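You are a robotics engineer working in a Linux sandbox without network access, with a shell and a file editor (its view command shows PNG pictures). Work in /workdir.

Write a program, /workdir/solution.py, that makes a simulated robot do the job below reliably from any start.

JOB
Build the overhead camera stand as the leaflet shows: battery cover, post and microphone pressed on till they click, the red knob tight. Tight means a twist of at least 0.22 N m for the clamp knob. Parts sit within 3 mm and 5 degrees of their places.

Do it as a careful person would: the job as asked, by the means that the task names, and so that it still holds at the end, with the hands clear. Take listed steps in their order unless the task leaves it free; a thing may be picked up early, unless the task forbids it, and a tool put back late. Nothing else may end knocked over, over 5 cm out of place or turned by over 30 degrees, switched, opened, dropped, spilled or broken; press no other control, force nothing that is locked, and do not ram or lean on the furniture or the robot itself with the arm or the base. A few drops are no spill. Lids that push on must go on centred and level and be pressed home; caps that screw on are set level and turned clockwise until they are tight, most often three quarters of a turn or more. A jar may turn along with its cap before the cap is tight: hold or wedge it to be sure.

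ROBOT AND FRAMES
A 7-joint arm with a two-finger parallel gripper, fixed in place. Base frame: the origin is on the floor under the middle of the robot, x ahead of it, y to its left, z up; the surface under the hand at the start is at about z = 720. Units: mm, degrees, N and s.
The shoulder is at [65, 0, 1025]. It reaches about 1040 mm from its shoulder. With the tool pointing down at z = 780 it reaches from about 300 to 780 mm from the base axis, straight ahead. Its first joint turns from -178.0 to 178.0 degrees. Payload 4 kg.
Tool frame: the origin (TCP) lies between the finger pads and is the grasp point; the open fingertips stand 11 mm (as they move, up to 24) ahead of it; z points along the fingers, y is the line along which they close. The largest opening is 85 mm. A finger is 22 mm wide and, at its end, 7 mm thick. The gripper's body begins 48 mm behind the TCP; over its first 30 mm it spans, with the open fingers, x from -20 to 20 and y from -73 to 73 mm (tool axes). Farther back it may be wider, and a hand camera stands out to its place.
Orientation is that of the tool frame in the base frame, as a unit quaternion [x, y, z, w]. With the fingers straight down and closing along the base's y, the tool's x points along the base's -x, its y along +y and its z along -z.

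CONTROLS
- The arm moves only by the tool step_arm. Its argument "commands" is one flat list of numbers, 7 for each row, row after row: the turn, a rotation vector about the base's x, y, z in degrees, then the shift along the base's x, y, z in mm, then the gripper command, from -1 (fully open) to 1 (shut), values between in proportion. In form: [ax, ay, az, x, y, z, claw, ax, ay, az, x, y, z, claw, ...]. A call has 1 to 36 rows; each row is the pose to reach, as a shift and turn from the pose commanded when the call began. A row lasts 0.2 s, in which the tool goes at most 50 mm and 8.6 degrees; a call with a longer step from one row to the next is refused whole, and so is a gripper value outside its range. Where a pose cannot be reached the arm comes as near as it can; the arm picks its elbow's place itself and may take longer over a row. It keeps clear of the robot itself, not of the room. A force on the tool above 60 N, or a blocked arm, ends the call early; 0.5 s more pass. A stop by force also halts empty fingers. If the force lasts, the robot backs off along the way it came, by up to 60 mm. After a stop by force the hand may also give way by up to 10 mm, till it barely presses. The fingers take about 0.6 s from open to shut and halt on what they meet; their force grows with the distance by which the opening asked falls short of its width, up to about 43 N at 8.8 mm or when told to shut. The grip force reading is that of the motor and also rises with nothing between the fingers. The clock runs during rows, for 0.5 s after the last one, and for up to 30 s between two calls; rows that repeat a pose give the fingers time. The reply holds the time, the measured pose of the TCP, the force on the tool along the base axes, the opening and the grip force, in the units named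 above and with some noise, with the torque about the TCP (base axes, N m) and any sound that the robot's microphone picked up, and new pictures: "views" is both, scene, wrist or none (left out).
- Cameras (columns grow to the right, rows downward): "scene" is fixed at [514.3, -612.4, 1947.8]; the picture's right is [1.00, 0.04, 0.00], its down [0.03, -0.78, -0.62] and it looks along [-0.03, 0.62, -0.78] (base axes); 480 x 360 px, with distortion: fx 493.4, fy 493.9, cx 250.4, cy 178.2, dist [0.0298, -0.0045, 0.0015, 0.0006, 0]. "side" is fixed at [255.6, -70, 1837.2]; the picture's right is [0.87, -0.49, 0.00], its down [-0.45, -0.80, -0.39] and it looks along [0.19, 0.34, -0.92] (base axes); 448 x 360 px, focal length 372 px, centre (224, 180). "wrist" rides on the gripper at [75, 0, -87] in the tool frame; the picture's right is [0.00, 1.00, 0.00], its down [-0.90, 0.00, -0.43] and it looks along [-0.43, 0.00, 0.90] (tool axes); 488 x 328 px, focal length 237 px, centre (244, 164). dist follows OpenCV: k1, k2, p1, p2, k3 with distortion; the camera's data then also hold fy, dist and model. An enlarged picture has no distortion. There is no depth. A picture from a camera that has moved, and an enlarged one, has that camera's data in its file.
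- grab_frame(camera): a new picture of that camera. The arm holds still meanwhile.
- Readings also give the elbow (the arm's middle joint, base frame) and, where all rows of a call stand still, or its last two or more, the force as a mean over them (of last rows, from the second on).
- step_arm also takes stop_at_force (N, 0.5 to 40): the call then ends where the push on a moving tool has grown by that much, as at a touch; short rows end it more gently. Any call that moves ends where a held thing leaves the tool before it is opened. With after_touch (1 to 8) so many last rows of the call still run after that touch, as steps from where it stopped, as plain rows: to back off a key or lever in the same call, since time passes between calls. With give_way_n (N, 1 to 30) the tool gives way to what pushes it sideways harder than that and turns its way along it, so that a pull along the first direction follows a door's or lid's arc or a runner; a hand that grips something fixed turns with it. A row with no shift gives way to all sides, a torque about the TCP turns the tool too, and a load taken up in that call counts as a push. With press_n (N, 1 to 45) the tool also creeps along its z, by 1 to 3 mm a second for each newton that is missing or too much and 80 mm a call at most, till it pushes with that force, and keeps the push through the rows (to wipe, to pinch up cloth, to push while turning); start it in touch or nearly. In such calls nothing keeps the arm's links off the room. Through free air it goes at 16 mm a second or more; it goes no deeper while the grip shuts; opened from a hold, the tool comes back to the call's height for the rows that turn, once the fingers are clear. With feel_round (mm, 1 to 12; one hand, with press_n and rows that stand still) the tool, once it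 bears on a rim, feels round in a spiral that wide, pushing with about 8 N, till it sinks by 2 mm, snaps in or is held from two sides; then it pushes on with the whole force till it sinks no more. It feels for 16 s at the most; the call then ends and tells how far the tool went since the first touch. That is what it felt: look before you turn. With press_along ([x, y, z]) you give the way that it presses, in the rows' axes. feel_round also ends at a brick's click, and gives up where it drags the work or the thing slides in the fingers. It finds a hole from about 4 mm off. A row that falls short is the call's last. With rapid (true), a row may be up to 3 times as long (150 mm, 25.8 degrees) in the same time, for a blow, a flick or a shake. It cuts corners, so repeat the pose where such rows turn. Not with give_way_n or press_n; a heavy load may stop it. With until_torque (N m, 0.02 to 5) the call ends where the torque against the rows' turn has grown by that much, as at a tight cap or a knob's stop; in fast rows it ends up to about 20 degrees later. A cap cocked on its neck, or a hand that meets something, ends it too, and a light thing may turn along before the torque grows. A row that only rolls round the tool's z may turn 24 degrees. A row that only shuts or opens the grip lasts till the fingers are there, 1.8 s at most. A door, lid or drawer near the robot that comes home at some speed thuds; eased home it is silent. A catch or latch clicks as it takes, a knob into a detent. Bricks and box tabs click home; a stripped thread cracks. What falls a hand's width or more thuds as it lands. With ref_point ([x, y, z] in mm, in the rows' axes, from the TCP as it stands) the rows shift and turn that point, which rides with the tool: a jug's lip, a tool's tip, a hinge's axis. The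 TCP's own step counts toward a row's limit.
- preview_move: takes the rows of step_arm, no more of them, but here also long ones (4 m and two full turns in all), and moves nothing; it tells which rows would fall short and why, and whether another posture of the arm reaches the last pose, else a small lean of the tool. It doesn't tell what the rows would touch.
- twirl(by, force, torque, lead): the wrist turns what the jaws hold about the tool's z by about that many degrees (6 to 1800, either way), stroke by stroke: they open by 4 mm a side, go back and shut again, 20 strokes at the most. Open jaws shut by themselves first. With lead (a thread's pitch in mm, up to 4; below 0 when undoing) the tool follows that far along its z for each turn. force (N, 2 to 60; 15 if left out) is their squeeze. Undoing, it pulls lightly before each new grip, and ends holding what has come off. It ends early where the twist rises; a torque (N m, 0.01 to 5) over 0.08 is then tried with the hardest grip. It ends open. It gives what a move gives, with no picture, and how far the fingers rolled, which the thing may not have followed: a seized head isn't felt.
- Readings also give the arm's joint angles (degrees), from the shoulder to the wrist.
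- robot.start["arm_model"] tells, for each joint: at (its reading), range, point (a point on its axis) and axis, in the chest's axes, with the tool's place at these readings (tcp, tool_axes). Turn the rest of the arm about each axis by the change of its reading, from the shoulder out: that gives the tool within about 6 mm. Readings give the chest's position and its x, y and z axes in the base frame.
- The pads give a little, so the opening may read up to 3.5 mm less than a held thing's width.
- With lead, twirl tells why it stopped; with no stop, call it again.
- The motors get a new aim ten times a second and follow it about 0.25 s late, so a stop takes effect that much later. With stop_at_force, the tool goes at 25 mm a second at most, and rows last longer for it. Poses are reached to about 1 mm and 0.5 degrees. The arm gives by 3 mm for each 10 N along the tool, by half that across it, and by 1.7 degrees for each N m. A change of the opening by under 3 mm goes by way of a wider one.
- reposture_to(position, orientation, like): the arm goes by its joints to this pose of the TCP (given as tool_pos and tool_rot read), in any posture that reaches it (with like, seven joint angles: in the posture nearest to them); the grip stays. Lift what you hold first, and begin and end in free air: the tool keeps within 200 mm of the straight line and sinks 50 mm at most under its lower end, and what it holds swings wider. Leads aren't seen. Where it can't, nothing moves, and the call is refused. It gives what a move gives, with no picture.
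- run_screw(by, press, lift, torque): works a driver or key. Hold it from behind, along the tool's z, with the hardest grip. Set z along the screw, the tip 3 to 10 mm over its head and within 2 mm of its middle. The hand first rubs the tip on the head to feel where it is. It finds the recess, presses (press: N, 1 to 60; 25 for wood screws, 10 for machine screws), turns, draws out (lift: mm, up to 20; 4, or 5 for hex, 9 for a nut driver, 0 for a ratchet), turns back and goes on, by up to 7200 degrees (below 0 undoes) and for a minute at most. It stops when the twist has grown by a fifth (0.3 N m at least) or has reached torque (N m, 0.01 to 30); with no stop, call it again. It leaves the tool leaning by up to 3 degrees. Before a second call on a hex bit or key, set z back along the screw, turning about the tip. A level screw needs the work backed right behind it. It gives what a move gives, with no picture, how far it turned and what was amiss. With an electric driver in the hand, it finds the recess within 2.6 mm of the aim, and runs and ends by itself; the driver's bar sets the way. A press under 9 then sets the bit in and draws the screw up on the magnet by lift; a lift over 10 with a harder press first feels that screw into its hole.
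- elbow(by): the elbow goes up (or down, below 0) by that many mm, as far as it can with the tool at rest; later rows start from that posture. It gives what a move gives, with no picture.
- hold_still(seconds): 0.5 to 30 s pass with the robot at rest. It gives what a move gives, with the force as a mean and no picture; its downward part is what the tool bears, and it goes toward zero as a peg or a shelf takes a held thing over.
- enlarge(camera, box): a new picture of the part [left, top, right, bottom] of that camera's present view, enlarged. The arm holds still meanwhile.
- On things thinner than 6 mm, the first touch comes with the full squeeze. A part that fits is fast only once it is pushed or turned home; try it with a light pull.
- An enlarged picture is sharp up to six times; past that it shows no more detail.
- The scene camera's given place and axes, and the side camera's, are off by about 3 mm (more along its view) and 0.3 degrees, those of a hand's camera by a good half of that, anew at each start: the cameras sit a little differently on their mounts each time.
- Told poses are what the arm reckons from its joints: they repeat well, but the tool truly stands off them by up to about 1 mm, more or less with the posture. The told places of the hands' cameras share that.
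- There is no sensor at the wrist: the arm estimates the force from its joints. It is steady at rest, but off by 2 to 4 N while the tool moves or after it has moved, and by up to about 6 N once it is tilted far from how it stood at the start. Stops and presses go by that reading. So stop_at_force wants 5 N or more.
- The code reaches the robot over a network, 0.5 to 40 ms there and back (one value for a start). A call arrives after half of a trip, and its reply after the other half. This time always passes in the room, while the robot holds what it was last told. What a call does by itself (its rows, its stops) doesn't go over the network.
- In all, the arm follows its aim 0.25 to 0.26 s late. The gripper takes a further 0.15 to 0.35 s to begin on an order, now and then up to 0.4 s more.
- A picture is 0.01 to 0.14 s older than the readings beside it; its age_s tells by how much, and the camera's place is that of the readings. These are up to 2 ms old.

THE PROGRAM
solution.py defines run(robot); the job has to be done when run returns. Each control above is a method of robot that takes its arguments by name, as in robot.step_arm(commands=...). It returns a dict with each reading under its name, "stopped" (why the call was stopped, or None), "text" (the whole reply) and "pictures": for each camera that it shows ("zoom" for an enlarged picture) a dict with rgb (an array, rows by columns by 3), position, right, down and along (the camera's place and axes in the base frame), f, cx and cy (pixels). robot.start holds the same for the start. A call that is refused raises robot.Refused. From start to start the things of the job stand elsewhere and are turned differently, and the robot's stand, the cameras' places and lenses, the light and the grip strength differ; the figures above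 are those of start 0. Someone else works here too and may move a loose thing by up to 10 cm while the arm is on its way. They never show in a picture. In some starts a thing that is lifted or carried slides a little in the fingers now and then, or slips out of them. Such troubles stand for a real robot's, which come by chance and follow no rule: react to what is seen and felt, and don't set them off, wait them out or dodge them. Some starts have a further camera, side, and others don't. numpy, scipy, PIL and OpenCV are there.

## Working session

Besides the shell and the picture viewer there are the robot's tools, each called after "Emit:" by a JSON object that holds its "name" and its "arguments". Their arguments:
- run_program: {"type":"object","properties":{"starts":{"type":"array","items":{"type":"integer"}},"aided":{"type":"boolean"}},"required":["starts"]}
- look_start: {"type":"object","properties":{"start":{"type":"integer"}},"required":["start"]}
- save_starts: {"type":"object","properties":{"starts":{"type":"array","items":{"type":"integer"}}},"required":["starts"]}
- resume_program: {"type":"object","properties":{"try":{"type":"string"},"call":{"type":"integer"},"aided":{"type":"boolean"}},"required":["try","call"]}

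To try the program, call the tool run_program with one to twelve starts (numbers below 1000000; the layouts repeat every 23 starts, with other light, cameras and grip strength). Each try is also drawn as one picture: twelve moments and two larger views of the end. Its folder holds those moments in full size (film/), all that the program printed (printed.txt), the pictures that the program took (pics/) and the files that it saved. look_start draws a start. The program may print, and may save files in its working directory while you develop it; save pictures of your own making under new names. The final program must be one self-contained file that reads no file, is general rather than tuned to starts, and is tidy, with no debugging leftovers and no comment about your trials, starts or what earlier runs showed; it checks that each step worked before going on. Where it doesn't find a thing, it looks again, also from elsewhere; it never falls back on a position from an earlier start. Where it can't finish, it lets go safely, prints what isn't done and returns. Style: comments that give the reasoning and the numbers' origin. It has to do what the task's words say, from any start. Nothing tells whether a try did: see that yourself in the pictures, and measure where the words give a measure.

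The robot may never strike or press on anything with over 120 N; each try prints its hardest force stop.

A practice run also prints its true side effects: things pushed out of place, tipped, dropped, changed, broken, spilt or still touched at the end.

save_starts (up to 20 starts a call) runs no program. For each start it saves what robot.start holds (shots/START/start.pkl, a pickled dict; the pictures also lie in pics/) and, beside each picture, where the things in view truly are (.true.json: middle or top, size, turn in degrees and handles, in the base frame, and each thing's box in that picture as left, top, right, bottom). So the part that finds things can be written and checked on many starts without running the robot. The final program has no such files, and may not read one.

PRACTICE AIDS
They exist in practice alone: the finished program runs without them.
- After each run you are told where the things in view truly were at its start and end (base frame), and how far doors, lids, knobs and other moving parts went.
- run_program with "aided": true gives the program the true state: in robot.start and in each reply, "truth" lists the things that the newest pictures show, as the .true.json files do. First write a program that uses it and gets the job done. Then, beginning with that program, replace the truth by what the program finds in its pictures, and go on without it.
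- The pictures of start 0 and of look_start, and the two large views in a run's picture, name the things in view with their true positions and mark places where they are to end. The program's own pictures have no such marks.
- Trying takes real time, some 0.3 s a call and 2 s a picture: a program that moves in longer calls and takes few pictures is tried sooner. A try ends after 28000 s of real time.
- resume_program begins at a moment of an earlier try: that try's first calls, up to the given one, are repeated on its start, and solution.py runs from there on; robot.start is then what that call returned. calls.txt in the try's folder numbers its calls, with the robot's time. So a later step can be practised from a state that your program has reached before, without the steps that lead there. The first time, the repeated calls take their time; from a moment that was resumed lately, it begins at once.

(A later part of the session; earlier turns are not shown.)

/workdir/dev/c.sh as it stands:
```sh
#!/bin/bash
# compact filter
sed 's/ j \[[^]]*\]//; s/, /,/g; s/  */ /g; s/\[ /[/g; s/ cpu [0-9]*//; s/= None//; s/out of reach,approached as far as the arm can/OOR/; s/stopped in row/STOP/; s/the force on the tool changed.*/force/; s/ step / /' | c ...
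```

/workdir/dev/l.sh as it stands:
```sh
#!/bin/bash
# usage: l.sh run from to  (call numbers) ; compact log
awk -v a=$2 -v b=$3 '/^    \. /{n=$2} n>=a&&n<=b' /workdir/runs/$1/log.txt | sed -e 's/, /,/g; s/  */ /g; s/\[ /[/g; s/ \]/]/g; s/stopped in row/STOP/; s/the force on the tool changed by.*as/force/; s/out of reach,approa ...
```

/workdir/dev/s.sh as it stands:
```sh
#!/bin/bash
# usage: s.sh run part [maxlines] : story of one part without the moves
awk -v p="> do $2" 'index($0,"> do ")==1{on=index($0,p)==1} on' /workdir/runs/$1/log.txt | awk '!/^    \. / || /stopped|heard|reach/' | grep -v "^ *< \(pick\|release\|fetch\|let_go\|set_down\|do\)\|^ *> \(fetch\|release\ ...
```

```bash
cd /workdir && dev/s.sh 038_start68 washer 90
```

```text
> do washer @ 226
 < look_closely washer = True 
 < fitting_grip washer = grip(pitch 0 tcp [0. 0. 19.] open 56 lift [0. 0. 35.]) 
 > pick washer grip(pitch 0 tcp [0. 0. 19.] open 56 lift [0. 0. 35.]) @ 230
 < check_neighbours washer = True 
 > take_aim washer @ 237
 . 239 step 2 t 418.2 [421.4,410.3,945.2] F [0.7,1.1,-0.4] w 38.8 0.0 {'heard': 'thud'}
## injected drop washer
 ! take_aim SETBACK it has slipped out of the fingers
> recover washer it has slipped out of the fingers @ 240
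 > back_off 60 @ 241
 < back_off 60  
 < find_base  ERR [0.1 -0.1 0.5] tilt 0.1/0 yaw -45.0/-45.0
 < search washer = 0.84 [408. 393.2 744.5]/0 ERR [0. -0.8 1. ] tilt 0.0/0 yaw 20.2/-78.0
 < look_round [422. 410. 928.]  
< recover washer  
> do washer @ 251
 < look_closely washer = True 
 < fitting_grip washer  
 > stand_up washer 1.00 @ 255
 < righting washer  None4 
 < stand_up washer = False4 
 < fitting_grip washer  
 > stand_up washer 0.30 @ 255
 < righting washer  None6 
 < stand_up washer = False6 
 > make_room washer @ 255
 < make_room washer = False 
 > shove washer @ 255
 < shoving washer = [399.6 419.3 772.3]/140 [-6. -24. 0.] 
 . 257 elbo 0 200 t 480.6 [361.0,419.3,818.7] F [0.5,1.7,-0.4] w 0.0 35.6 {'OOR': 'row 1'}
 < shove washer = True 
 < search washer = 0.86 [408.8 394.2 744.6]/0 ERR [0.8 0.2 1.1] tilt 0.0/0 yaw -53.7/-78.0
 < look_closely washer = True 
 < fitting_grip washer  
 > stand_up washer 1.00 @ 269
 < righting washer  None4 
 < stand_up washer = False4 
 < fitting_grip washer  
 > stand_up washer 0.30 @ 269
 < righting washer  None6 
 < stand_up washer = False6 
 > make_room washer @ 269
 < make_room washer = False 
 > shove washer @ 269
 < shoving washer = [421.7 386.5 772.6]/140 [-24. 6. 0.] 
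 < shove washer = True 
 < search washer = 0.85 [405.3 395.2 744.6]/0 ERR [0.3 0.2 1.1] tilt 0.0/0 yaw 112.4/-78.0
 < look_closely washer = True 
 < fitting_grip washer  
 > stand_up washer 1.00 @ 282
 < righting washer  None4 
 < stand_up washer = False4 
 < fitting_grip washer  
 > stand_up washer 0.30 @ 282
 < righting washer  None6 
 < stand_up washer = False6 
 > make_room washer @ 282
 < make_room washer = False 
 > shove washer @ 282
 < shoving washer = [419.7 395.3 771.6]/140 [-50. 0. 0.] 
 . 284 elbo 0 200 t 602.9 [381.2,395.2,817.7] F [0.9,0.7,-0.9] w 0.0 35.3 {'OOR': 'row 1'}
 < shove washer = True 
 < look_closely washer = True 
 < fitting_grip washer  
 > stand_up washer 1.00 @ 292
 < righting washer  None 
 < stand_up washer = False 
 < fitting_grip washer  
 > stand_up washer 0.30 @ 292
 < righting washer = grip(pitch 10 tcp [-3. 0. 21.] open 37 lift [0. 0. 35.]) 0 
 > pick washer grip(pitch 10 tcp [-3. 0. 21.] open 37 lift [0. 0. 35.]) @ 292
 < check_neighbours washer = True 
 > set_down 0 @ 298
 < look_at_held  held [0.5 0.4 22.6] [-9.9 -0. ]
 . 300 step 8 t 641.4 [359.5,394.2,802.8] F [0.2,-0.7,-0.6] w 0.0 35.2 stopped in row 1: the held thing left the tool; the commande 
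 ! set_down SETBACK it has slipped out of the fingers
 ! stand_up SETBACK it has slipped out of the fingers
> recover washer it has slipped out of the fingers @ 300
 > back_off 60 @ 301
 < back_off 60  
 < find_base  ERR [0.1 0. 0.4] tilt 0.1/0 yaw -45.1/-45.0
 < search washer = 0.73 [335.2 382.3 746.6]/4 ERR [0.1 0.3 3.1] tilt 3.9/0 yaw 179.6/-89.0
 < look_round [358. 396. 782.]  
< recover washer  
> do washer @ 312
 . 314 elbo 0 200 t 662.6 [292.1,401.7,893.3] F [-0.2,0.9,-1.2] w 12.0 0.1 {'OOR': 'row 1'}
 < look_closely washer = True 
 < fitting_grip washer = grip(pitch 0 tcp [0. 0. 21.] open 56 lift [0. 0. 35.]) 
 > pick washer grip(pitch 0 tcp [0. 0. 21.] open 56 lift [0. 0. 35.]) @ 317
```

View /workdir/runs/038_start68/film.png

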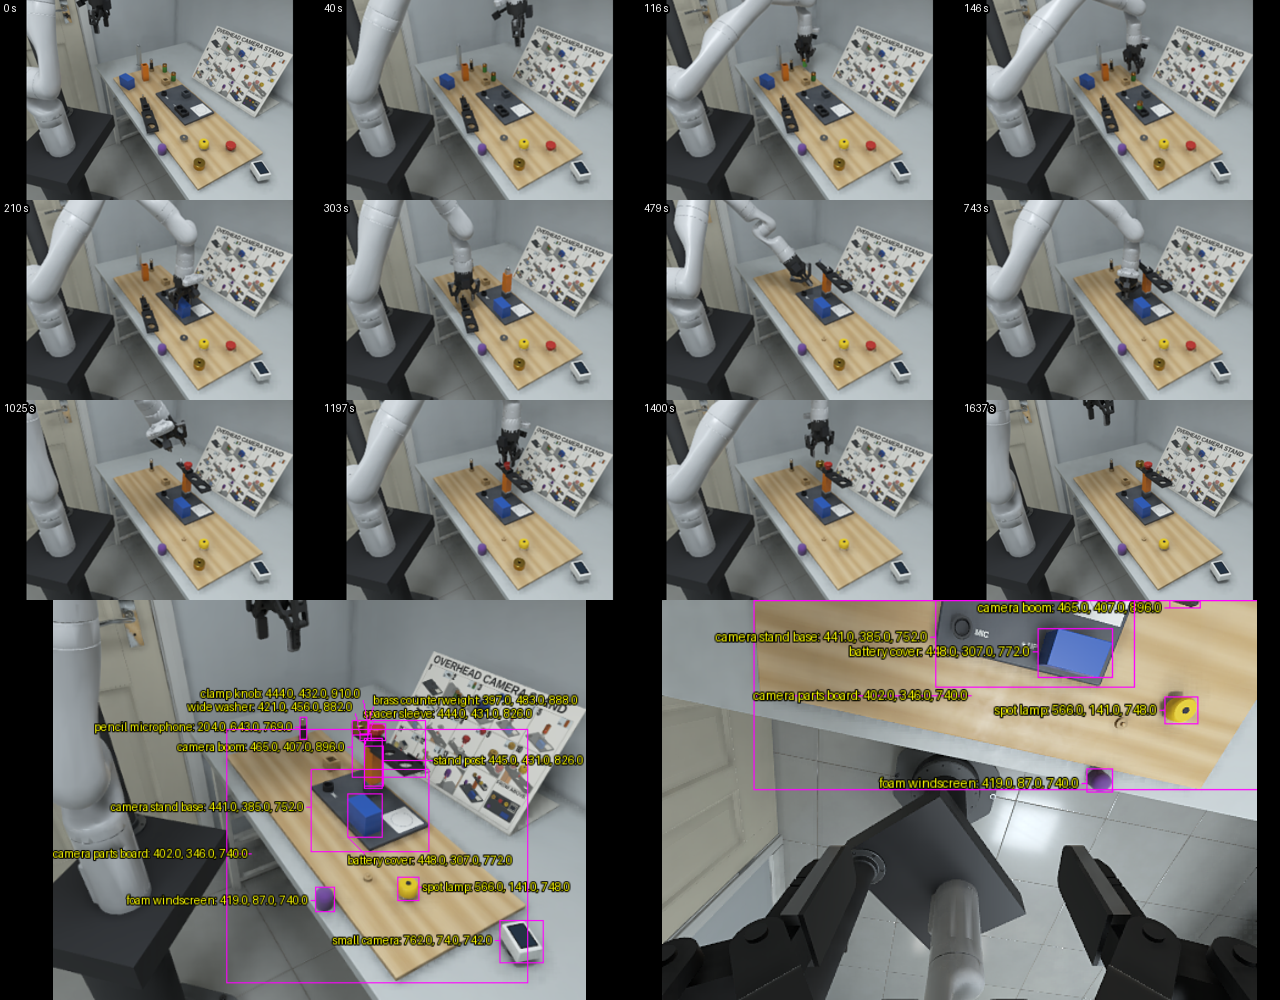

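```bash
cd /workdir && M=" zzz" dev/s.sh 038_start68 washer 400 | awk '/do washer @ 312/{on=1} on' | grep -v "find_base\|match base\|back_off" | head -120
```

```text
> do washer @ 312
 . 314 elbo 0 200 t 662.6 [292.1,401.7,893.3] F [-0.2,0.9,-1.2] w 12.0 0.1 {'OOR': 'row 1'}
 match washer 0.84 ERR [0.1 0.3 2.5] tilt 3.5/0 yaw -132.8/-89.0
 match washer 0.74 ERR [0.5 0. 1. ] tilt 0.0/0 yaw -132.7/-89.0
 < look_closely washer = True 
 < fitting_grip washer = grip(pitch 0 tcp [0. 0. 21.] open 56 lift [0. 0. 35.]) 
 > pick washer grip(pitch 0 tcp [0. 0. 21.] open 56 lift [0. 0. 35.]) @ 317
 < check_neighbours washer = True 
 match washer 0.93 ERR [0.4 0.2 2.4] tilt 3.5/0 yaw -132.7/-89.0
 ! pick SETBACK the fingers didn't close on it
 ! fetch SETBACK the fingers didn't close on it
! do SETBACK the fingers didn't close on it
> recover washer the fingers didn't close on it @ 324
< recover washer  
> do washer @ 328
 match washer 0.19 ERR [-10.9 -5.4 1.2] tilt 20.8/0 yaw -87.6/-94.0
 < search washer = 0.89 [346.5 387.3 744.5]/0 ERR [-0.5 0.3 1. ] tilt 0.0/0 yaw 157.3/-94.0
 match washer 0.87 ERR [-0.4 0.1 1.9] tilt 1.6/0 yaw -135.2/-94.0
 match washer 0.80 ERR [-0.1 -0. 1. ] tilt 0.0/0 yaw -135.2/-94.0
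 < look_closely washer = True 
 < fitting_grip washer = grip(pitch 0 tcp [0. 0. 23.] open 56 lift [0. 0. 35.]) 
 > pick washer grip(pitch 0 tcp [0. 0. 23.] open 56 lift [0. 0. 35.]) @ 336
 < check_neighbours washer = True 
 match washer 0.93 ERR [-0. -0.3 1. ] tilt 0.0/0 yaw -135.1/-94.0
 ! pick SETBACK the fingers didn't close on it
 ! fetch SETBACK the fingers didn't close on it
! do SETBACK the fingers didn't close on it
> recover washer the fingers didn't close on it @ 343
< recover washer  
> do washer @ 350
 . 352 elbo 0 200 t 719.2 [299.9,391.9,891.7] F [0.0,1.7,-1.6] w 56.4 0.0 {'OOR': 'row 1'}
 match washer 0.24 ERR [-12.2 -2. -0.9] tilt 4.0/0 yaw -67.4/-89.0
 match washer 0.24 ERR [-12.8 -2.2 0.8] tilt 0.0/0 yaw -67.1/-89.0
 < search washer = 0.80 [356.2 390.7 746.5]/5 ERR [0.3 -0.3 3. ] tilt 5.0/0 yaw -8.0/-89.0
 < look_closely washer = True 
 < fitting_grip washer  
 > stand_up washer 1.00 @ 355
 < righting washer  None0 
 < stand_up washer = False0 
 < fitting_grip washer = grip(pitch 0 tcp [0. 0. 23.] open 46 lift [0. 0. 35.]) 
 > pick washer grip(pitch 0 tcp [0. 0. 23.] open 46 lift [0. 0. 35.]) @ 355
 < check_neighbours washer = True 
 match washer 0.76 ERR [0.6 -1. 2.9] tilt 5.0/0 yaw -8.0/-89.0
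 ! pick SETBACK the fingers didn't close on it
 ! fetch SETBACK the fingers didn't close on it
! do SETBACK the fingers didn't close on it
> recover washer the fingers didn't close on it @ 362
< recover washer  
> do washer @ 370
 match washer 0.91 ERR [-0.2 -0.3 2.7] tilt 4.6/0 yaw 143.2/-88.0
 match washer 0.77 ERR [-0.4 -0.6 0.9] tilt 0.0/0 yaw 143.0/-88.0
 < look_closely washer = True 
 < fitting_grip washer = grip(pitch 0 tcp [0. 0. 23.] open 56 lift [0. 0. 35.]) 
 > pick washer grip(pitch 0 tcp [0. 0. 23.] open 56 lift [0. 0. 35.]) @ 374
 . 376 elbo 0 200 t 770.3 [361.0,390.7,793.6] F [0.2,0.4,-0.6] w 56.0 0.1 {'OOR': 'row 1'}
 < check_neighbours washer = True 
 match washer 0.88 ERR [0.1 0.8 0.9] tilt 0.0/0 yaw 143.0/-88.0
 > take_aim washer @ 381
 match post 0.82 ERR [-0.8 -0.4 1. ] tilt 0.0/0 yaw -45.1/135.0
 < look_at_host post  
 match washer 0.83 ERR [-1.1 -0.3 0.6] tilt 0.8/1 yaw -135.1/39.0
 match washer 0.84 ERR [-0.8 -0. 1. ] tilt 1.0/1 yaw -135.1/39.0
 < look_at_held  held [0.6 -0.3 23.8] [0.9 0.4]
 < take_aim washer = [443.6 429.8 922.6]/179 ERR [-0.8 -0.4 1. ] tilt 0.0/0 yaw -45.1/135.0
 > lower washer [443.6 429.8 922.6]/179 @ 385
 . 387 step 3 t 782.9 [442.8,429.7,951.1] F [0.6,2.5,-1.6] w 0.0 30.8 stopped in row 3: the held thing left the tool; the commande 
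 ! lower SETBACK it has slipped out of the fingers
! do SETBACK it has slipped out of the fingers
> recover washer it has slipped out of the fingers @ 387
 > inspect washer @ 394
 match washer 0.37 ERR [14.7 -17.6 4.9] tilt 3.9/25 yaw -45.0/27.0
 match washer 0.43 ERR [17.1 -10.5 3. ] tilt 12.1/25 yaw -110.8/27.0
 < inspect washer = True 
< recover washer  
```

```bash
cd /workdir && cat src/b_models.py src/d_bench.py
```

```text
# ------------------------------------------------------------------ models
# Sizes are measured from enlarged pictures of the parts. Each part's origin is
# under its middle (the boom's: under its square hole), with z up as it is built in.

BOARD = Model([box(390, 150, (-12, 0), "wood", 2), box((-207.6, -172.4), (52.4, 87.6), (0, 28), "wood"),
               rod(13.6, (0, 14), "wood", -350, 70),
               rod(12, (0, 8), "wood", 190, -70), rod(3.7, (8, 16), "wood", 190, -70)],
              above=[oblong(10.7, 10.7, 28, -190, 70)], coarsest=20)
TABLE = Model([box(2000, 2000, (-60, -12))], coarsest=500)  # in the board's frame

BASE = Model([box(130, 80, (0, 12), "dark", 3),
              box((-47, -13), (18, 52), (12, 40), "dark", 1),
              box((27, 93), (-67.5, -32.5), (12, 30), "dark"),
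              rod(13.6, (12, 28), "dark", -95, -50)],
             above=[oblong(35.2, 35.2, 12.4, 88, 35), oblong(10.7, 10.7, 39.8, -30, 35),
                    oblong(33, 17.5, 30, 60, -50), circle(13.6, 30, 44.5, -50), circle(13.6, 30, 75.5, -50),
                    circle(13.6, 28, -95, -50), circle(10.8, 28, -95, -50)])

BATTERY = Model([lathe([(12, 0), (12.9, 1), (12.9, 36)], "green"),
                 lathe([(12.9, 36), (12.9, 47.7), (12, 48.7)], "copper"), rod(3.3, (48.7, 50))],
                above=[circle(12, 48.7)])
COVER = Model([box(36.5, 21.1, (0, 56), "blue", 0.6)],
              above=[oblong(36.3, 20.9, 56)], below=[oblong(34, 18.5, 0)], plain=[oblong(34, 18.5, 56)])
POST = Model([box(10, 10, (0, 26), None, 1), box(16, 16, (26, 34), None, 1), box(10, 10, (34, 147.5), None, 1),
              lathe([(4, 147.5), (4, 162), (3, 163)])],
             above=[oblong(8.6, 8.6, 147.5), oblong(15.4, 15.4, 34)],
             below=[oblong(9.4, 9.4, 0), oblong(15.4, 15.4, 26)])
SLEEVE = Model([box(15.5, 15.5, (0, 92), "orange", 0.8)],
               above=[oblong(10.8, 10.8, 92)], below=[oblong(10.8, 10.8, 0)])
BOOM = Model([box(17.5, 17.5, (0, 22), "dark", 0.8), box((17.5, 150), 25, (0, 10), "dark", 0.5),
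              box((-84, -17.5), 14, (0, 10), "dark", 0.5), box((93, 150), (22, 25), (10, 16), "dark"),
              box((93, 150), (-25, -22), (10, 16), "dark"), lathe([(4, 10), (4, 36.5), (2.5, 38)], None, -68)],
             above=[oblong(11, 11, 22), circle(13.8, 10, 57), circle(16, 10, 118)],
             below=[oblong(11, 11, 0), circle(13.8, 0, 57), circle(16, 0, 118)])
WASHER = Model([rod(16, (0, 3))], above=[circle(4.5, 3)], below=[circle(4.5, 0)])
KNOB = Model([rod(11, (0, 12), "red"), lathe([(16.8, 12), (18.3, 13.5), (18.3, 24), (16.3, 26)], "red")],
             below=[circle(4.5, 0)])
WEIGHT = Model([lathe([(19, 0), (20, 1), (20, 21), (19, 22)], "brass")],
               above=[circle(5.8, 22), circle(19, 22)], below=[circle(5.8, 0), circle(19, 0)])
LAMP = Model([lathe([(11.8, 0), (13, 1.2), (13, 12)], "white"), lathe([(19, 12), (19, 28), (16, 32)], "yellow")],
             above=[circle(5, 32), circle(16, 32)])
CAMERA = Model([lathe([(13.5, 0), (15, 1.5), (15, 16)], "dark"), box(29, 21, (16, 44), "white", 3),
                box(23, 16, (44, 44.3), "black")])
MIC = Model([lathe([(8, 0), (9, 1), (9, 55)], "black"), lathe([(9, 55), (9, 73), (7, 75)])],
            above=[circle(7, 75)])
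FOAM = Model([lathe([(14, 0), (17, 3), (17, 28), (16, 33), (13, 37.5), (7, 40)], "purple")],
             below=[circle(10, 0)], plain=[circle(10, 40)])
# An A3 sheet with five by three framed pictures, leaning back by 27 degrees from its lower edge.
LEAFLET = Model([box(210, (0, 297), (-4, 0), "busy")], coarsest=15,
                above=[oblong(x, y, 0, y=142.5) for x, y in ((41, 133.5), (122, 133.5), (203, 133.5), (203, 44.5))])
LEAFLET_LEAN = turn(x=63)
LEAFLET_FOOT = Model([box(210, (0, 193), (0, 2))], coarsest=10)
BASE_ON_BOARD = shift(0, 55)
# Board, base and the base's white pad as they look from afar.
WORKPLACE = Model([box(390, 150, (-12, 0), "wood"), box(130, (-25, 135), (0, 12), "dark"),
                   box((53, 123), (55, 125), (12, 13), "white")])


def squashed(model, width):
    """A soft part's model as it looks between pads that far apart."""
    return Model([Solid(s.corners * (1, width / model.size[1], 1), s.colour, s.is_round) for s in model.solids])


def fingertips(opening):
    """How far the tips stand ahead of the TCP: 11 to 24 mm, as they swing on links 57 mm long."""
    return min(np.sqrt(57.15 ** 2 - (opening / 2 - 5) ** 2) - 32.2, 24.0)


@functools.lru_cache(None)
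def hand(opening):
    """The hand in the tool frame, at an opening in whole millimetres."""
    tip, half = fingertips(opening), opening / 2
    # From the fingertip back: the pad's end, the pad, its two knuckles, the two links.
    finger = ((11, half, half + 7.5, tip, tip - 7), (11, half, half + 14, tip - 7, tip - 38),
              (19.5, half + 2, half + 16, tip - 40, tip - 52), (14, half + 12, half + 33, tip - 40, tip - 62),
              (19.5, half / 2 + 8, half + 10, tip - 52, -50), (14, 30, half / 4 + 63, tip - 62, -95))
    # The palm, the wrist, its cable box, the hand camera and that camera's bracket.
    body = [box(20, 42, (-100, -48)), rod(38, (-135, -100)), rod(46, (-355, -135)), box((-55, -32), 25, (-122, -83)),
            box((64, 98), 15, (-118, -84)), box((35, 75), 45, (-170, -118))]
    return Model([box(wide, (side * inner, side * outer), (near, far))
                  for side in (-1, 1) for wide, inner, outer, near, far in finger] + body, coarsest=14)


@functools.lru_cache(None)
def fingers(opening):
    """What the hand camera sees of the hand: the fingers and the palm."""
    return Model(hand(opening).solids[:13], coarsest=50)


class Part:
    """A kind of part.

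    colours: what to search the bench for.
    sides: how often it repeats in a full turn about z (0: round).
    rests: the turns from upright in which it can lie still on a flat surface.
    widths: across its y and, if it can be gripped that way too, across its x.
    waist: between which heights the pads can take it.
    depth: how far the fingertips reach down over its top to fit it. That is as
        deep as the stand leaves room for when the part is home.
    reversible: it is the same upside down.
    handles: where else it can be taken out of a tight spot, each as (x, width across y).
    """

    def __init__(self, name, model, colours, sides, rests, widths, waist, depth, reversible=False, handles=()):
        self.name, self.model, self.colours, self.sides = name, model, colours, sides
        self.rests = [np.eye(4)] + [turn(*r) for r in rests]
        self.widths, self.waist, self.depth = widths, waist, depth
        self.reversible, self.handles = reversible, dict(handles)
        self.top = max(s.middle[2] + s.half[2] for s in model.solids if (abs(s.middle) < s.half)[:2].all())

    def spins(self):
        """The turns about z after which it looks the same."""
        return range(0, 360, 360 // self.sides if self.sides else 15)


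LYING, ON_FLANK, ON_HEAD = (0, 90, 0), (90, 0, 0), (0, 180, 0)
PARTS = {p.name: p for p in (
    Part("cover", COVER, ("blue",), 2, [LYING, ON_FLANK, ON_HEAD], (42, 73), (8, 50), 28),
    Part("sleeve", SLEEVE, ("orange",), 4, [LYING], (31, 31), (20, 84), 24, reversible=True),
    Part("foam", FOAM, ("purple",), 0, [LYING, ON_HEAD], (34,), (12, 26), 28),
    Part("knob", KNOB, ("red",), 0, [(0, 61, 0), LYING, ON_HEAD], (38,), (17, 20), 13),
    Part("first battery", BATTERY, ("green", "copper"), 0, [LYING], (26,), (16, 42), 25),
    Part("second battery", BATTERY, ("green", "copper"), 0, [LYING], (26,), (16, 42), 25),
    Part("boom", BOOM, ("dark",), 1, [(0, 174.2, 0)], (35,), (8, 16), 19,
         handles=[(-40, 28), (40, 50), (80, 50), (125, 50)]),
    Part("lamp", LAMP, ("yellow",), 0, [(0, 60, 0), LYING, ON_HEAD], (38,), (17, 23), 17),
    Part("weight", WEIGHT, ("brass",), 0, [LYING], (40,), (9, 14), 16, reversible=True),
    Part("mic", MIC, ("busy",), 0, [LYING], (18,), (25, 65), 32),
    Part("washer", WASHER, ("busy",), 0, [], (32,), (1.5, 1.5), 8, reversible=True),
    Part("camera", CAMERA, ("busy",), 2, [(0, 49, 0), LYING, ON_FLANK, ON_HEAD], (42, 58), (25, 35), 19),
    Part("post", POST, ("busy",), 4, [(0, 93, 0)], (20, 20), (11, 135), 45))}
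# The board has a cup for the microphone and a peg for the washer.
HOLDERS = {PARTS["mic"]: (-350, 70, 14), PARTS["washer"]: (190, -70, 10)}


class Step:
    """A picture of the leaflet.

    host: the part that this one goes on (None: the base). place: its origin in the host's frame.
    bears: how far over that place the hand can take it by lowering alone.
    entries: the heights over that at which it could land on a rim or a tip.
    roll: how the wrist is best turned for it.
    """

    def __init__(self, name, host, place, entries, clicks=False, bears=0.0, roll=0):
        self.part, self.host, self.place = PARTS[name], PARTS.get(host), shift(*place)
        self.entries, self.clicks, self.bears, self.roll = entries, clicks, bears, roll


THREAD_PITCH, THREAD_LENGTH = 1.25, 7.5  # M8; how far the knob runs down from where it first bears
STEPS = {step.part.name: step for step in (
    Step("first battery", None, (44.5, -50, 12), [18]),
    Step("second battery", None, (75.5, -50, 12), [18]),
    Step("cover", None, (60, -50, 12), [50, 18], clicks=True),
    Step("post", None, (-30, 35, 13.3), [27], clicks=True),
    Step("sleeve", "post", (0, 0, 34.7), [128, 113]),
    Step("boom", "post", (0, 0, 126.7), [36, 21]),
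    # The fingertips stand 5 mm past it, so it slides the last of the way by itself.
    Step("washer", "post", (0, 0, 148.7), [9.5], bears=4.5),
    # Set on with the wrist wound back, so that the first stroke is a long one.
    Step("knob", "post", (0, 0, 151.5), [4], bears=THREAD_LENGTH, roll=120),
    Step("weight", "boom", (-68, 0, 10), [28]),
    Step("lamp", "boom", (57, 0, -2), [12]),
    Step("camera", "boom", (118, 0, -6), [16, 6]),
    Step("mic", None, (-95, -50, 12), [16], clicks=True),
    # Squeezed oval, it only takes the microphone's tip unless it is pushed.
    Step("foam", "mic", (0, 0, 49), [4], bears=22))}


# ------------------------------------------------------- what stands where

BOARD_TOP = 732.0  # the task's table height and the board's thickness
# Parts that are there match by 0.45 to 0.9; look-alikes by a third at the most.
FOUND, SURE, GONE = 0.4, 0.62, 0.22


class Setback(Exception):
    """Something went wrong that another try may mend."""


class Dropped(Setback):
    """The held part has left the fingers."""


def find_workplace(views):
    """The board's rough pose in some views from afar, or None."""
    floor = grid((-900, 1000), (-1000, 1000), 10) + BOARD_TOP * UP
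    wood = sum(v.painted("wood", floor) * v.sees(floor.reshape(-1, 3)).reshape(floor.shape[:2])
               for v in views)
    wood = cv2.GaussianBlur(wood, (0, 0), 14)
    tries = []
    for _ in range(2):  # a door or floor may be wooden too
        seed = floor.reshape(-1, 3)[wood.argmax()]
        wood[np.linalg.norm(floor - seed, axis=2) < 350] = 0
        offsets = grid((-300, 300), (-120, 120), 20).reshape(-1, 3)
        tries += [scan(WORKPLACE, shift(*seed) @ turn(z=yaw), carry(turn(z=yaw), offsets), views, 10)
                  for yaw in range(0, 360, 3)]
    score, pose = max(tries, key=lambda t: t[0])
    # Edges and colours each count up to 1; the real thing makes about 1.5.
    return fit(WORKPLACE, pose, views[:1], (0.01, 0.01, 2, 15, 15, 0.1), 20) if score > 0.9 else None


def find_leaflet(views, board):
    """The leaflet's rough pose, or None. It stands behind the board, facing it."""
    tries = []
    for x, yaw in itertools.product((-200, 0, 200), range(-45, 46, 3)):
        offsets = grid((-100, 100), (-160, 160), 10).reshape(-1, 3) @ board[:3, :3].T
        tries.append(scan(LEAFLET, board @ shift(x, 310, -12) @ turn(z=yaw) @ LEAFLET_LEAN, offsets, views, 7))
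    score, pose = max(tries, key=lambda t: t[0])
    return fit(LEAFLET, pose, views, (0.01, 0.01, 2, 10, 10, 0.1), 15) if score > 0.7 else None


def flipped(model, pose):
    """The pose upside down, with the same outline from above."""
    if model is BOOM:
        return pose @ shift(z=10) @ turn(x=180)
    return pose @ shift(*model.middle) @ turn(y=180) @ shift(*-model.middle)


def tidied(part, pose):
    """The same pose, told with a reversible part's z up and a round part's y level."""
    if part.reversible and pose[2, 2] < -0.1:
        pose = flipped(part.model, pose)
    return pose if part.sides else pose @ turn(z=heading(pose[2, :2]) + 180)


class Bench:
    """The poses of the board, the base, the leaflet and the parts, as last seen."""

    def __init__(self, board, leaflet):
        self.board, self.base, self.leaflet = board, board @ BASE_ON_BOARD, leaflet
        self.poses = {}  # of the parts that are neither held nor missing
        self.built = []
        self.last_seen = {}  # where each missing part was
        self.snags = []  # tool poses that have been tried in vain

    def things(self, without=None):
        fixed = [(BOARD, self.board), (BASE, self.base), (LEAFLET, self.leaflet),
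                 (LEAFLET_FOOT, self.leaflet @ inverse(LEAFLET_LEAN))]
        return ([thing for thing in fixed if thing[0] is not without]
                + [(part.model, pose) for part, pose in self.poses.items() if part is not without])

    def loose(self):
        return [part for part in self.poses if part not in self.built]

    def middle(self, part):
        return carry(self.poses[part], part.model.middle)

    def seat(self, step):
        return (self.poses[step.host] if step.host else self.base) @ step.place

    def over_seat(self, part, middle):
        """With its middle there, could the part be on its way into its place?"""
        step = STEPS[part.name]
        if step.host and step.host not in self.built:
            return False
        return np.linalg.norm((middle - carry(self.seat(step), part.model.middle))[:2]) < 12

    def lose(self, part):
        self.last_seen[part] = self.middle(part)
        del self.poses[part]

    def move_base(self, pose):
        """The base stands loose on the board, and takes along what is built on it."""
        change, self.base = pose @ inverse(self.base), pose
        for part in self.built:
            self.poses[part] = change @ self.poses[part]

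    def level(self, points):
        """The height of what is under the points: the table, the board, its peg's foot,
        the base's plate or, for points that high, the fitted cover or boom."""
        height = np.full(points.shape[:-1], self.board[2, 3] - 12)
        plates = [(BOARD.solids[0], self.board), (BOARD.solids[3], self.board), (BASE.solids[0], self.base)]
        for plate, pose in plates + self.shelves():
            top = carry(pose, plate.middle)[2] + plate.half[2]
            over = (np.abs(carry(inverse(pose), points) - plate.middle) < plate.half)[..., :2].all(-1)
            height[over & (np.maximum(points[..., 2], BOARD_TOP) > top - 20)] = top
        return height

    def shelves(self):
        """The posed solids high on the stand that are wide enough for a fallen part to stay on."""
        wide = {PARTS["cover"]: COVER.solids[0], PARTS["boom"]: BOOM.solids[1]}
        return [(solid, self.poses[part]) for part, solid in wide.items() if part in self.built]

    def grey(self, views):
        """The colour of the table round the board."""
        rim = carry(self.board, spaced(oblong(420, 170, -12), 10)[0])
        return np.median(np.vstack([v.sample(v.rgb, rim[None])[0][v.sees(rim)] for v in views]), 0)

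    def seeds(self, part, views):
        """Spots where the views agree on the part's colours and nothing known stands."""
        if part in HOLDERS:
            yield carry(self.board, HOLDERS[part])
        cells = grid((-750, 750), (-200, 450), 6)
        off_board = np.linalg.norm(np.maximum(np.abs(cells) - BOARD.solids[0].half, 0), axis=2)
        cells = carry(self.board, cells)
        level = self.level(cells)
        on_board, on_base = np.abs(level - self.board[2, 3]) < 9, level > self.base[2, 3] + 10
        on_pad = (np.abs(carry(inverse(self.base), cells)[..., :2] - (88, 35)) < 42).all(-1)
        # 12 mm up lies inside every part but the flattest, whether it stands or lies.
        cells[..., 2] = level + min(12.0, part.model.size[2])
        flat = cells.reshape(-1, 3)
        total, seen = np.zeros(len(flat)), np.zeros(len(flat))
        others = self.things(part)
        for view in views:
            shown = np.full(view.rgb.shape[:2], 1.0, np.float32)
            for model, pose in view.screens + others:
                dots = carry(pose, model.skin.dots)
                ahead = (dots - view.eye) @ view.pose[:3, 2] > 10
                for index in set(model.skin.owners[ahead]) - ({0} if model in (BOARD, BASE) else set()):
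                    outline = cv2.convexHull(view.pixels(dots[ahead & (model.skin.owners == index)]).astype(np.int32))
                    cv2.fillConvexPoly(shown, outline, 0)
            shown[[0, -1]] = shown[:, [0, -1]] = 0
            if "busy" in part.colours:
                shown = cv2.erode(shown, np.ones((17, 17)))
            weight = view.sample(shown, cells).ravel()
            fits = np.max([view.painted(colour, cells) for colour in part.colours], 0)
            if "busy" in part.colours:
                ground = np.where(on_board, view.painted("wood", cells), view.painted("dark", cells))
                fits = np.where(on_board | on_base & ~on_pad, (fits + 1 - ground) / 1.5, fits)
            total += weight * fits.ravel()
            seen += weight
        presence = (total / (seen + 0.7)).reshape(cells.shape[:2])
        # The base is dark and its pad busy by themselves, and the floor beyond the table is both: they come last.
        if part.colours[0] in ("dark", "busy"):
            alike = on_pad if "busy" in part.colours else on_base
            presence *= np.where(alike, 0.4, np.interp(off_board, (100, 300), (1, 0.4)))
        presence = cv2.GaussianBlur(presence, (0, 0), 1.2).ravel()
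        for _ in range(14 if part in self.last_seen else 7):
            if presence.max() < 0.1:
                break
            spot = flat[presence.argmax()]
            presence[np.linalg.norm(flat - spot, axis=1) < 35] = 0
            yield spot
        for (plate, pose), share in itertools.product(self.shelves(), (-0.4, 0.5, 0, -0.8, 0.9)):
            yield carry(pose, plate.middle + plate.half * (share, 0, 1)) + 5 * UP

    def rested(self, model, pose):
        """The pose lowered or raised till the model bears on what is under it."""
        corners = np.vstack([carry(pose, model.corners), pose[:3, 3]])
        return shift(z=(self.level(corners) - corners[:, 2]).max()) @ pose

    def guesses(self, part, seed, views):
        """The best-looking rough poses in which the part could rest over the seed."""
        model, found = part.model, []
        # Over an edge it may rest on either level.
        by_edge = np.ptp(self.level(seed + circle(25, 0))) > 0
        for rest, either in itertools.product(part.rests, (np.min, np.max) if by_edge else (np.max,)):
            corners = carry(rest, model.corners - model.middle)
            low, high = corners.min(0), corners.max(0)
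            erect = abs(rest[2, 2]) > 0.999
            period = 360 if not erect else 360 / part.sides if part.sides else 0
            # Steps of yaw that move the outline by 5 mm at the most.
            steps = int(np.ceil(np.radians(period) * np.hypot(*high[:2]) / 5)) or 1
            around = grid((low[0] - 4, high[0] + 4), (low[1] - 4, high[1] + 4), 3).reshape(-1, 3)
            tries = []
            for yaw in np.arange(steps) * period / steps:
                offsets = carry(turn(z=yaw), around)
                offsets[:, 2] = either(self.level(seed + offsets[:, None] + oblong(8, 8, 0)), axis=1) - self.level(seed)
                pose = shift(*seed[:2], self.level(seed) - low[2]) @ turn(z=yaw) @ rest @ shift(*-model.middle)
                tries.append((*scan(model, pose, offsets, views, 1.6), yaw))
            best = max(tries, key=lambda t: t[0])
            # End for end often looks nearly as good, so that is tried as well.
            rivals = [t for t in tries if abs(wrapped(t[2] - best[2], period or 1)) > period / 3]
            found += [best] + sorted(rivals, key=lambda t: -t[0])[:1]
        found.sort(key=lambda t: -t[0])
        return [t[1] for t in found[:6] if t[0] > 0.75 * found[0][0]]

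    def refined(self, part, pose, views):
        """Fits the part freely, as it may lean on an edge; if that leaves it as good
        as flat in one of its rests, it is fitted again as resting. Gives score and pose."""
        model, others = part.model, self.things(part)
        pose = fit(model, pose, views, (7, 7, 5, 3, 3, 4), 7, others)
        pose = tidied(part, fit(model, pose, views, (4, 4, 3, 2, 2, 2), 3, others))
        # Any stray line would match a model of which only a sliver shows.
        if not any(view.shows(model, pose, others) > 0.45 for view in views):
            return 0.0, pose
        score = match(model, pose, views, others)
        if model.plain or model is BOOM:
            twin = tidied(part, fit(model, flipped(model, pose), views, (4, 4, 3, 2, 2, 2), 4, others))
            score, pose = max((score, pose), (match(model, twin, views, others), twin), key=lambda t: t[0])
        upward = pose[2, :3]
        nearest = min((turn(z=spin)[:3, :3] @ rest[2, :3] for rest in part.rests for spin in part.spins()),
                      key=lambda v: angle(v, upward))
        middle = carry(pose, model.middle)
        flat = self.rested(model, nudged(pose, middle, swing(pose[:3, :3] @ nearest, UP)))
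        if angle(nearest, upward) < 12 and abs(carry(flat, model.middle)[2] - middle[2]) < 5:
            flat = fit(model, flat, views, (0.05, 0.05, 3, 2, 2, 0.1), 3, others)
            flat_score = match(model, flat, views, others)
            dots = carry(flat, model.skin.dots)
            can_lean = np.ptp(self.level(dots)) > 1 or Bulk(others).distances(dots + 5 * UP).min() < 4
            if flat_score > (0.9 if can_lean else 0.6) * score or angle(nearest, upward) < 2:
                return max(score, flat_score), flat
        # Nothing floats or sinks into another thing, but at its own place or on the boom: the models have no holes.
        room = Bulk(others + [(TABLE, self.board)]).distances(carry(pose, model.skin.dots)).min()
        in_hole = self.over_seat(part, middle) or room < 0 and self.level(middle) > BOARD_TOP + 100
        return score * (0.9 if abs(room) < 3.5 or in_hole else 0.65), pose

    def search(self, part, views):
        """The best (score, pose) of the part in the views."""
        best = 0.0, None
        if views and part in self.last_seen and self.over_seat(part, self.last_seen[part]):
            step = STEPS[part.name]  # it may be stuck at any height on its way in
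            heights = np.arange(0, step.bears + step.entries[0] + 4, 3)
            offsets = (grid((-6, 6), (-6, 6), 3).reshape(-1, 1, 3) + heights[:, None] * UP).reshape(-1, 3)
            best = self.refined(part, scan(part.model, self.seat(step), offsets, views, 1.6)[1], views)
        for seed in self.seeds(part, views):
            if best[0] > SURE:
                break
            ring = seed + oblong(15, 15, 10)
            useful = [v for v in views if v.sees(ring).mean() > 0.7]
            # The views that have the spot nearest their middle show the most of a large part.
            useful = sorted(useful, key=lambda v: np.abs(v.pixels(seed) / v.limit - 0.5).max())[:4]
            for guess in self.guesses(part, seed, useful[:3]) if useful else ():
                best = max(best, self.refined(part, guess, useful), key=lambda t: t[0])
        return best

    def strike_off(self, parts, views):
        """Counts those of the parts as missing that the views should show and don't. Gives them."""
        for part in parts:
            pose, others = self.poses[part], self.things(part)
            useful = [view for view in views if view.shows(part.model, pose, others) > 0.7]
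            if useful:
                seen = fit(part.model, pose, useful, (1, 1, 2, 2, 2, 1), 4, others)
                if match(part.model, seen, useful, others) < GONE:
                    self.lose(part)
        return [part for part in parts if part not in self.poses]

    def review(self, views):
        """Checks the loose parts in the views, and looks for the missing ones. Gives the finds that are doubtful."""
        self.strike_off(self.loose(), views)
        doubtful = []
        for part in PARTS.values():
            if part not in self.poses:
                score, pose = self.search(part, views)
                if score > GONE / 2:
                    self.poses[part] = pose
                    if score < (FOUND + SURE) / 2 or sum(view.shows(part.model, pose) > 0.8 for view in views) < 2:
                        doubtful.append(part)
        return doubtful
```

```bash
cd /workdir && dev/l.sh 038_start68 318 324 | dev/c.sh 150; echo; dev/l.sh 038_start68 337 343 | dev/c.sh 150; echo; dev/l.sh 038_start68 356 362 | dev/c.sh 150;  echo; dev/l.sh 038_start68 377 388 | dev/c.sh 150; echo; dev/l.sh 038_start68 294 300 | dev/c.sh 150
```

```text
 . 318 8 t 668.4 [333.1,380.6,794.7] F [0.6,0.3,-0.7] Mz 0.14 w 56.4 0.0 
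 < check_neighbours washer = True 
 match washer 0.93 ERR [0.4 0.2 2.4] tilt 3.5/0 yaw -132.7/-89.0
 . 320 3 9.0 t 669.6 [333.9,380.8,781.2] F [0.7,1.0,0.2] Mz 0.02 w 56.4 0.1 
 . 321 4 9.0 t 670.9 [335.0,380.8,767.0] F [1.4,1.2,-0.8] Mz 0.17 w 56.4 0.0 
 . 322 2 t 672.6 [335.4,383.0,770.7] F [0.2,0.1,8.8] Mz 0.04 w 0.0 33.7 
 . 323 2 t 674.7 [335.4,382.9,770.4] F [1.1,0.6,0.3] Mz 0.17 w 55.6 0.1 
 . 324 2 t 675.6 [333.2,380.5,794.8] F [0.6,0.1,-0.1] Mz -0.15 w 55.6 0.0 
 ! pick SETBACK the fingers didn't close on it
 ! fetch SETBACK the fingers didn't close on it
! do SETBACK the fingers didn't close on it
> recover washer the fingers didn't close on it @ 324
 > back_off 0 @ 324
 < back_off 0  

 . 337 10 t 698.5 [347.1,386.6,793.4] F [0.4,0.7,1.2] Mz 0.28 w 55.6 0.1 
 < check_neighbours washer = True 
 match washer 0.93 ERR [-0. -0.3 1.] tilt 0.0/0 yaw -135.1/-94.0
 . 339 3 9.0 t 699.7 [347.3,386.4,780.2] F [0.2,0.9,0.6] Mz 0.3 w 55.6 0.0 
 . 340 4 9.0 t 701.0 [346.9,386.8,768.1] F [-0.3,1.4,-0.5] Mz 0.19 w 55.6 0.0 
 . 341 2 t 702.7 [347.1,387.3,770.9] F [0.1,1.4,4.2] Mz -0.09 w 0.0 34.7 
 . 342 2 t 705.0 [347.1,387.2,771.4] F [1.0,1.3,-1.4] Mz -0.03 w 56.4 0.0 
 . 343 2 t 705.9 [347.3,386.5,793.6] F [1.4,0.1,-1.8] Mz -0.05 w 56.4 0.0 
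 ! pick SETBACK the fingers didn't close on it
 ! fetch SETBACK the fingers didn't close on it
! do SETBACK the fingers didn't close on it
> recover washer the fingers didn't close on it @ 343
 > back_off 0 @ 343

 . 356 23 t 739.2 [360.4,390.0,795.0] F [-0.4,1.1,0.3] Mz 0.02 w 46.3 0.0 
 < check_neighbours washer = True 
 match washer 0.76 ERR [0.6 -1. 2.9] tilt 5.0/0 yaw -8.0/-89.0
 . 358 3 9.0 t 740.4 [359.4,389.0,782.2] F [-1.5,1.0,-0.1] Mz 0.23 w 46.3 0.0 
 . 359 4 9.0 t 741.7 [358.5,390.4,769.9] F [-0.4,0.5,-0.3] Mz 0.1 w 46.3 0.0 
 . 360 2 t 743.0 [359.4,390.5,770.9] F [-0.2,0.4,2.6] Mz 0.11 w 0.0 32.0 
 . 361 2 t 744.9 [358.7,389.5,769.9] F [0.2,0.0,-0.1] Mz 0.02 w 46.1 0.0 
 . 362 2 t 745.9 [360.4,389.8,796.0] F [1.2,1.6,0.7] Mz -0.05 w 46.1 0.0 
 ! pick SETBACK the fingers didn't close on it
 ! fetch SETBACK the fingers didn't close on it
! do SETBACK the fingers didn't close on it
> recover washer the fingers didn't close on it @ 362
 > back_off 0 @ 362

 . 378 3 9.0 t 771.5 [361.4,392.0,780.5] F [0.9,0.8,-0.6] Mz 0.13 w 56.0 0.2 
 . 379 4 9.0 t 772.8 [361.1,391.7,767.4] F [0.8,0.4,0.1] Mz 0.08 w 56.0 0.1 
 . 380 2 t 774.1 [361.0,391.7,768.3] F [0.4,0.2,1.1] Mz 0.09 w 31.6 43.9 
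 . 381 5 t 775.6 [360.9,392.0,802.9] F [1.1,-0.7,-0.4] Mz 0.21 w 31.6 44.3 
 < pick washer  
 < fetch washer  
 > take_aim washer @ 381
 . 382 23 t 780.9 [421.4,409.2,949.9] F [-0.2,0.7,-1.1] Mz 0.09 w 31.6 43.9 
 match post 0.82 ERR [-0.8 -0.4 1.] tilt 0.0/0 yaw -45.1/135.0
 < look_at_host post  
 match washer 0.83 ERR [-1.1 -0.3 0.6] tilt 0.8/1 yaw -135.1/39.0
 match washer 0.84 ERR [-0.8 -0. 1.] tilt 1.0/1 yaw -135.1/39.0
 < look_at_held  held [0.6 -0.3 23.8] [0.9 0.4]
 < take_aim washer = [443.6 429.8 922.6]/179 ERR [-0.8 -0.4 1.] tilt 0.0/0 yaw -45.1/135.0
 > lower washer [443.6 429.8 922.6]/179 @ 385
 . 386 2 t 782.0 [442.5,429.5,952.2] F [1.0,1.4,-2.1] Mz -0.02 w 31.6 43.8 
 . 387 3 t 782.9 [442.8,429.7,951.1] F [0.6,2.5,-1.6] Mz 0.07 w 0.0 30.8 STOP 3: the held thing left the tool; the commande 
 ! lower SETBACK it has slipped out of the fingers
! do SETBACK it has slipped out of the fingers
> recover washer it has slipped out of the fingers @ 387
 . 388 2 t 784.2 [442.7,429.7,950.9] F [0.6,2.6,-1.8] Mz 0.08 w 12.0 0.0 
 > back_off 60 @ 388

 . 295 6 9.0 t 635.8 [360.4,390.9,794.5] F [0.3,0.8,-0.8] Mz 0.13 w 36.8 0.0 
 . 296 7 9.0 t 637.8 [359.3,393.8,767.6] F [0.7,1.7,0.2] Mz 0.27 w 36.8 0.1 
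 . 297 2 t 639.1 [359.6,393.4,768.7] F [0.5,-0.1,1.4] Mz 0.27 w 30.8 44.0 
 . 298 5 t 640.6 [359.6,394.1,803.2] F [0.1,0.4,-1.2] Mz 0.16 w 30.0 43.4 
 < pick washer  
 > set_down 0 @ 298
 match washer 0.78 ERR [-0.3 0.4 2.1] tilt 5.1/3 yaw 116.4/-76.0
 match washer 0.82 ERR [0.3 -0.8 2.2] tilt 0.2/3 yaw 116.4/-76.0
 < look_at_held  held [0.5 0.4 22.6] [-9.9 -0.]
 . 300 8 t 641.4 [359.5,394.2,802.8] F [0.2,-0.7,-0.6] Mz 0.34 w 0.0 35.2 STOP 1: the held thing left the tool; the commande 
 ! set_down SETBACK it has slipped out of the fingers
 ! stand_up SETBACK it has slipped out of the fingers
 ! fetch SETBACK it has slipped out of the fingers
! do SETBACK it has slipped out of the fingers
> recover washer it has slipped out of the fingers @ 300
```

```bash
cd /workdir && M=" zzz" dev/s.sh 038_start63 knob 16; echo; dev/s.sh 038_start63 weight 60 | grep -v "back_off\|find_base"; echo;  dev/s.sh 038_start63 lamp 12
```

```text
> do knob @ 269
 match knob 0.67 ERR [-0.3 1.3 0.3] tilt 0.7/0 yaw 34.8/-34.0
 match knob 0.67 ERR [-0.2 1.5 0.1] tilt 0.0/0 yaw 33.3/-34.0
 < look_closely knob = True 
 < fitting_grip knob = grip(pitch 0 tcp [0. 0. 36.] open 62 lift [0. 0. 35.]) 
 > pick knob grip(pitch 0 tcp [0. 0. 36.] open 62 lift [0. 0. 35.]) @ 273
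 < check_neighbours knob = True 
 match knob 0.67 ERR [-0.5 1.7 0.1] tilt 0.0/0 yaw 33.3/-34.0
 ! pick SETBACK the fingers didn't close on it
 ! fetch SETBACK the fingers didn't close on it
! do SETBACK the fingers didn't close on it
> recover knob the fingers didn't close on it @ 281
 > back_off 0 @ 281
 < back_off 0  
 match base 0.80 ERR [-0.2 0.8 0.4] tilt 0.0/0 yaw -44.9/-45.0
 match base 0.80 ERR [-0.2 0.8 0.4] tilt 0.0/0 yaw -44.9/-45.0

> do weight @ 408
 . 410 elbo 0 200 t 670.4 [538.9,-51.2,894.9] F [-1.5,2.2,0.6] w 48.4 0.0 {'OOR': 'row 1'}
 . 415 elbo 0 200 t 680.7 [552.1,12.5,886.3] F [-1.6,0.9,-2.8] w 48.4 0.0 {'OOR': 'row 1'}
 < look_closely weight = True 
 < fitting_grip weight = grip(pitch 0 tcp [0. 0. 29.] open 64 lift [0. 0. 35.]) 
 > pick weight grip(pitch 0 tcp [0. 0. 29.] open 64 lift [0. 0. 35.]) @ 416
 < check_neighbours weight = True 
 > take_aim weight @ 422
 . 423 step 24 t 695.8 [551.9,166.4,969.5] F [-0.6,1.8,-0.3] w 0.0 24.0 stopped in row 15: the held thing left the tool; the command {'heard': 'thud'}
 ! take_aim SETBACK it has slipped out of the fingers
> recover weight it has slipped out of the fingers @ 423
 < search weight = 0.78 [584.7 70. 732.1]/0 ERR [0.7 1. 0.1] tilt 0.0/0 yaw -19.7/-174.0
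 < look_round [553. 170. 952.]  
< recover weight  
> do weight @ 439
 < look_closely weight = True 
 < fitting_grip weight = grip(pitch 0 tcp [0. 0. 29.] open 64 lift [0. 0. 35.]) 
 > pick weight grip(pitch 0 tcp [0. 0. 29.] open 64 lift [0. 0. 35.]) @ 443
 < check_neighbours weight = True 
 . 449 step 5 t 737.3 [585.0,69.9,797.0] F [-0.9,1.0,-2.1] w 0.0 24.0 stopped in row 5: the held thing left the tool; the commande 
 ! pick SETBACK it has slipped out of the fingers
> recover weight it has slipped out of the fingers @ 449
 < search weight = 0.73 [584.4 70.3 732.1]/0 ERR [0.4 0.3 0.1] tilt 0.0/0 yaw 26.9/-176.0
 < look_round [585. 70. 779.]  
< recover weight  
> do weight @ 460
 . 462 elbo 0 200 t 759.7 [553.6,110.4,891.3] F [-1.2,1.0,-2.1] w 12.0 0.1 {'OOR': 'row 1'}
 < look_closely weight = True 
 < fitting_grip weight = grip(pitch 0 tcp [0. 0. 29.] open 64 lift [0. 0. 35.]) 
 > pick weight grip(pitch 0 tcp [0. 0. 29.] open 64 lift [0. 0. 35.]) @ 465
 < check_neighbours weight = True 
 > take_aim weight @ 471
 < look_at_host boom  
 < look_at_held  held [0.7 0.8 28.2] [0. 0.1]
 < take_aim weight = [467.5 410.7 909.9]/179 ERR [0.3 0.4 0.1] tilt 0.7/0 yaw -45.7/-46.0
 > lower weight [467.5 410.7 909.9]/179 @ 475
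 < lower weight = True 
 > inspect weight @ 481
 < inspect weight = True 

> do lamp @ 485
 < look_closely lamp = True 
 < fitting_grip lamp = grip(pitch 0 tcp [0. 0. 38.] open 62 lift [0. 0. 35.]) 
 > pick lamp grip(pitch 0 tcp [0. 0. 38.] open 62 lift [0. 0. 35.]) @ 489
 < check_neighbours lamp = True 
 > take_aim lamp @ 495
 . 497 step 2 t 806.7 [444.0,257.3,872.3] F [-0.1,3.5,-1.4] w 45.2 0.2 {'heard': 'thud'}
## injected drop lamp
 ! take_aim SETBACK it has slipped out of the fingers
> recover lamp it has slipped out of the fingers @ 498
 > back_off 60 @ 499
 < back_off 60  
```

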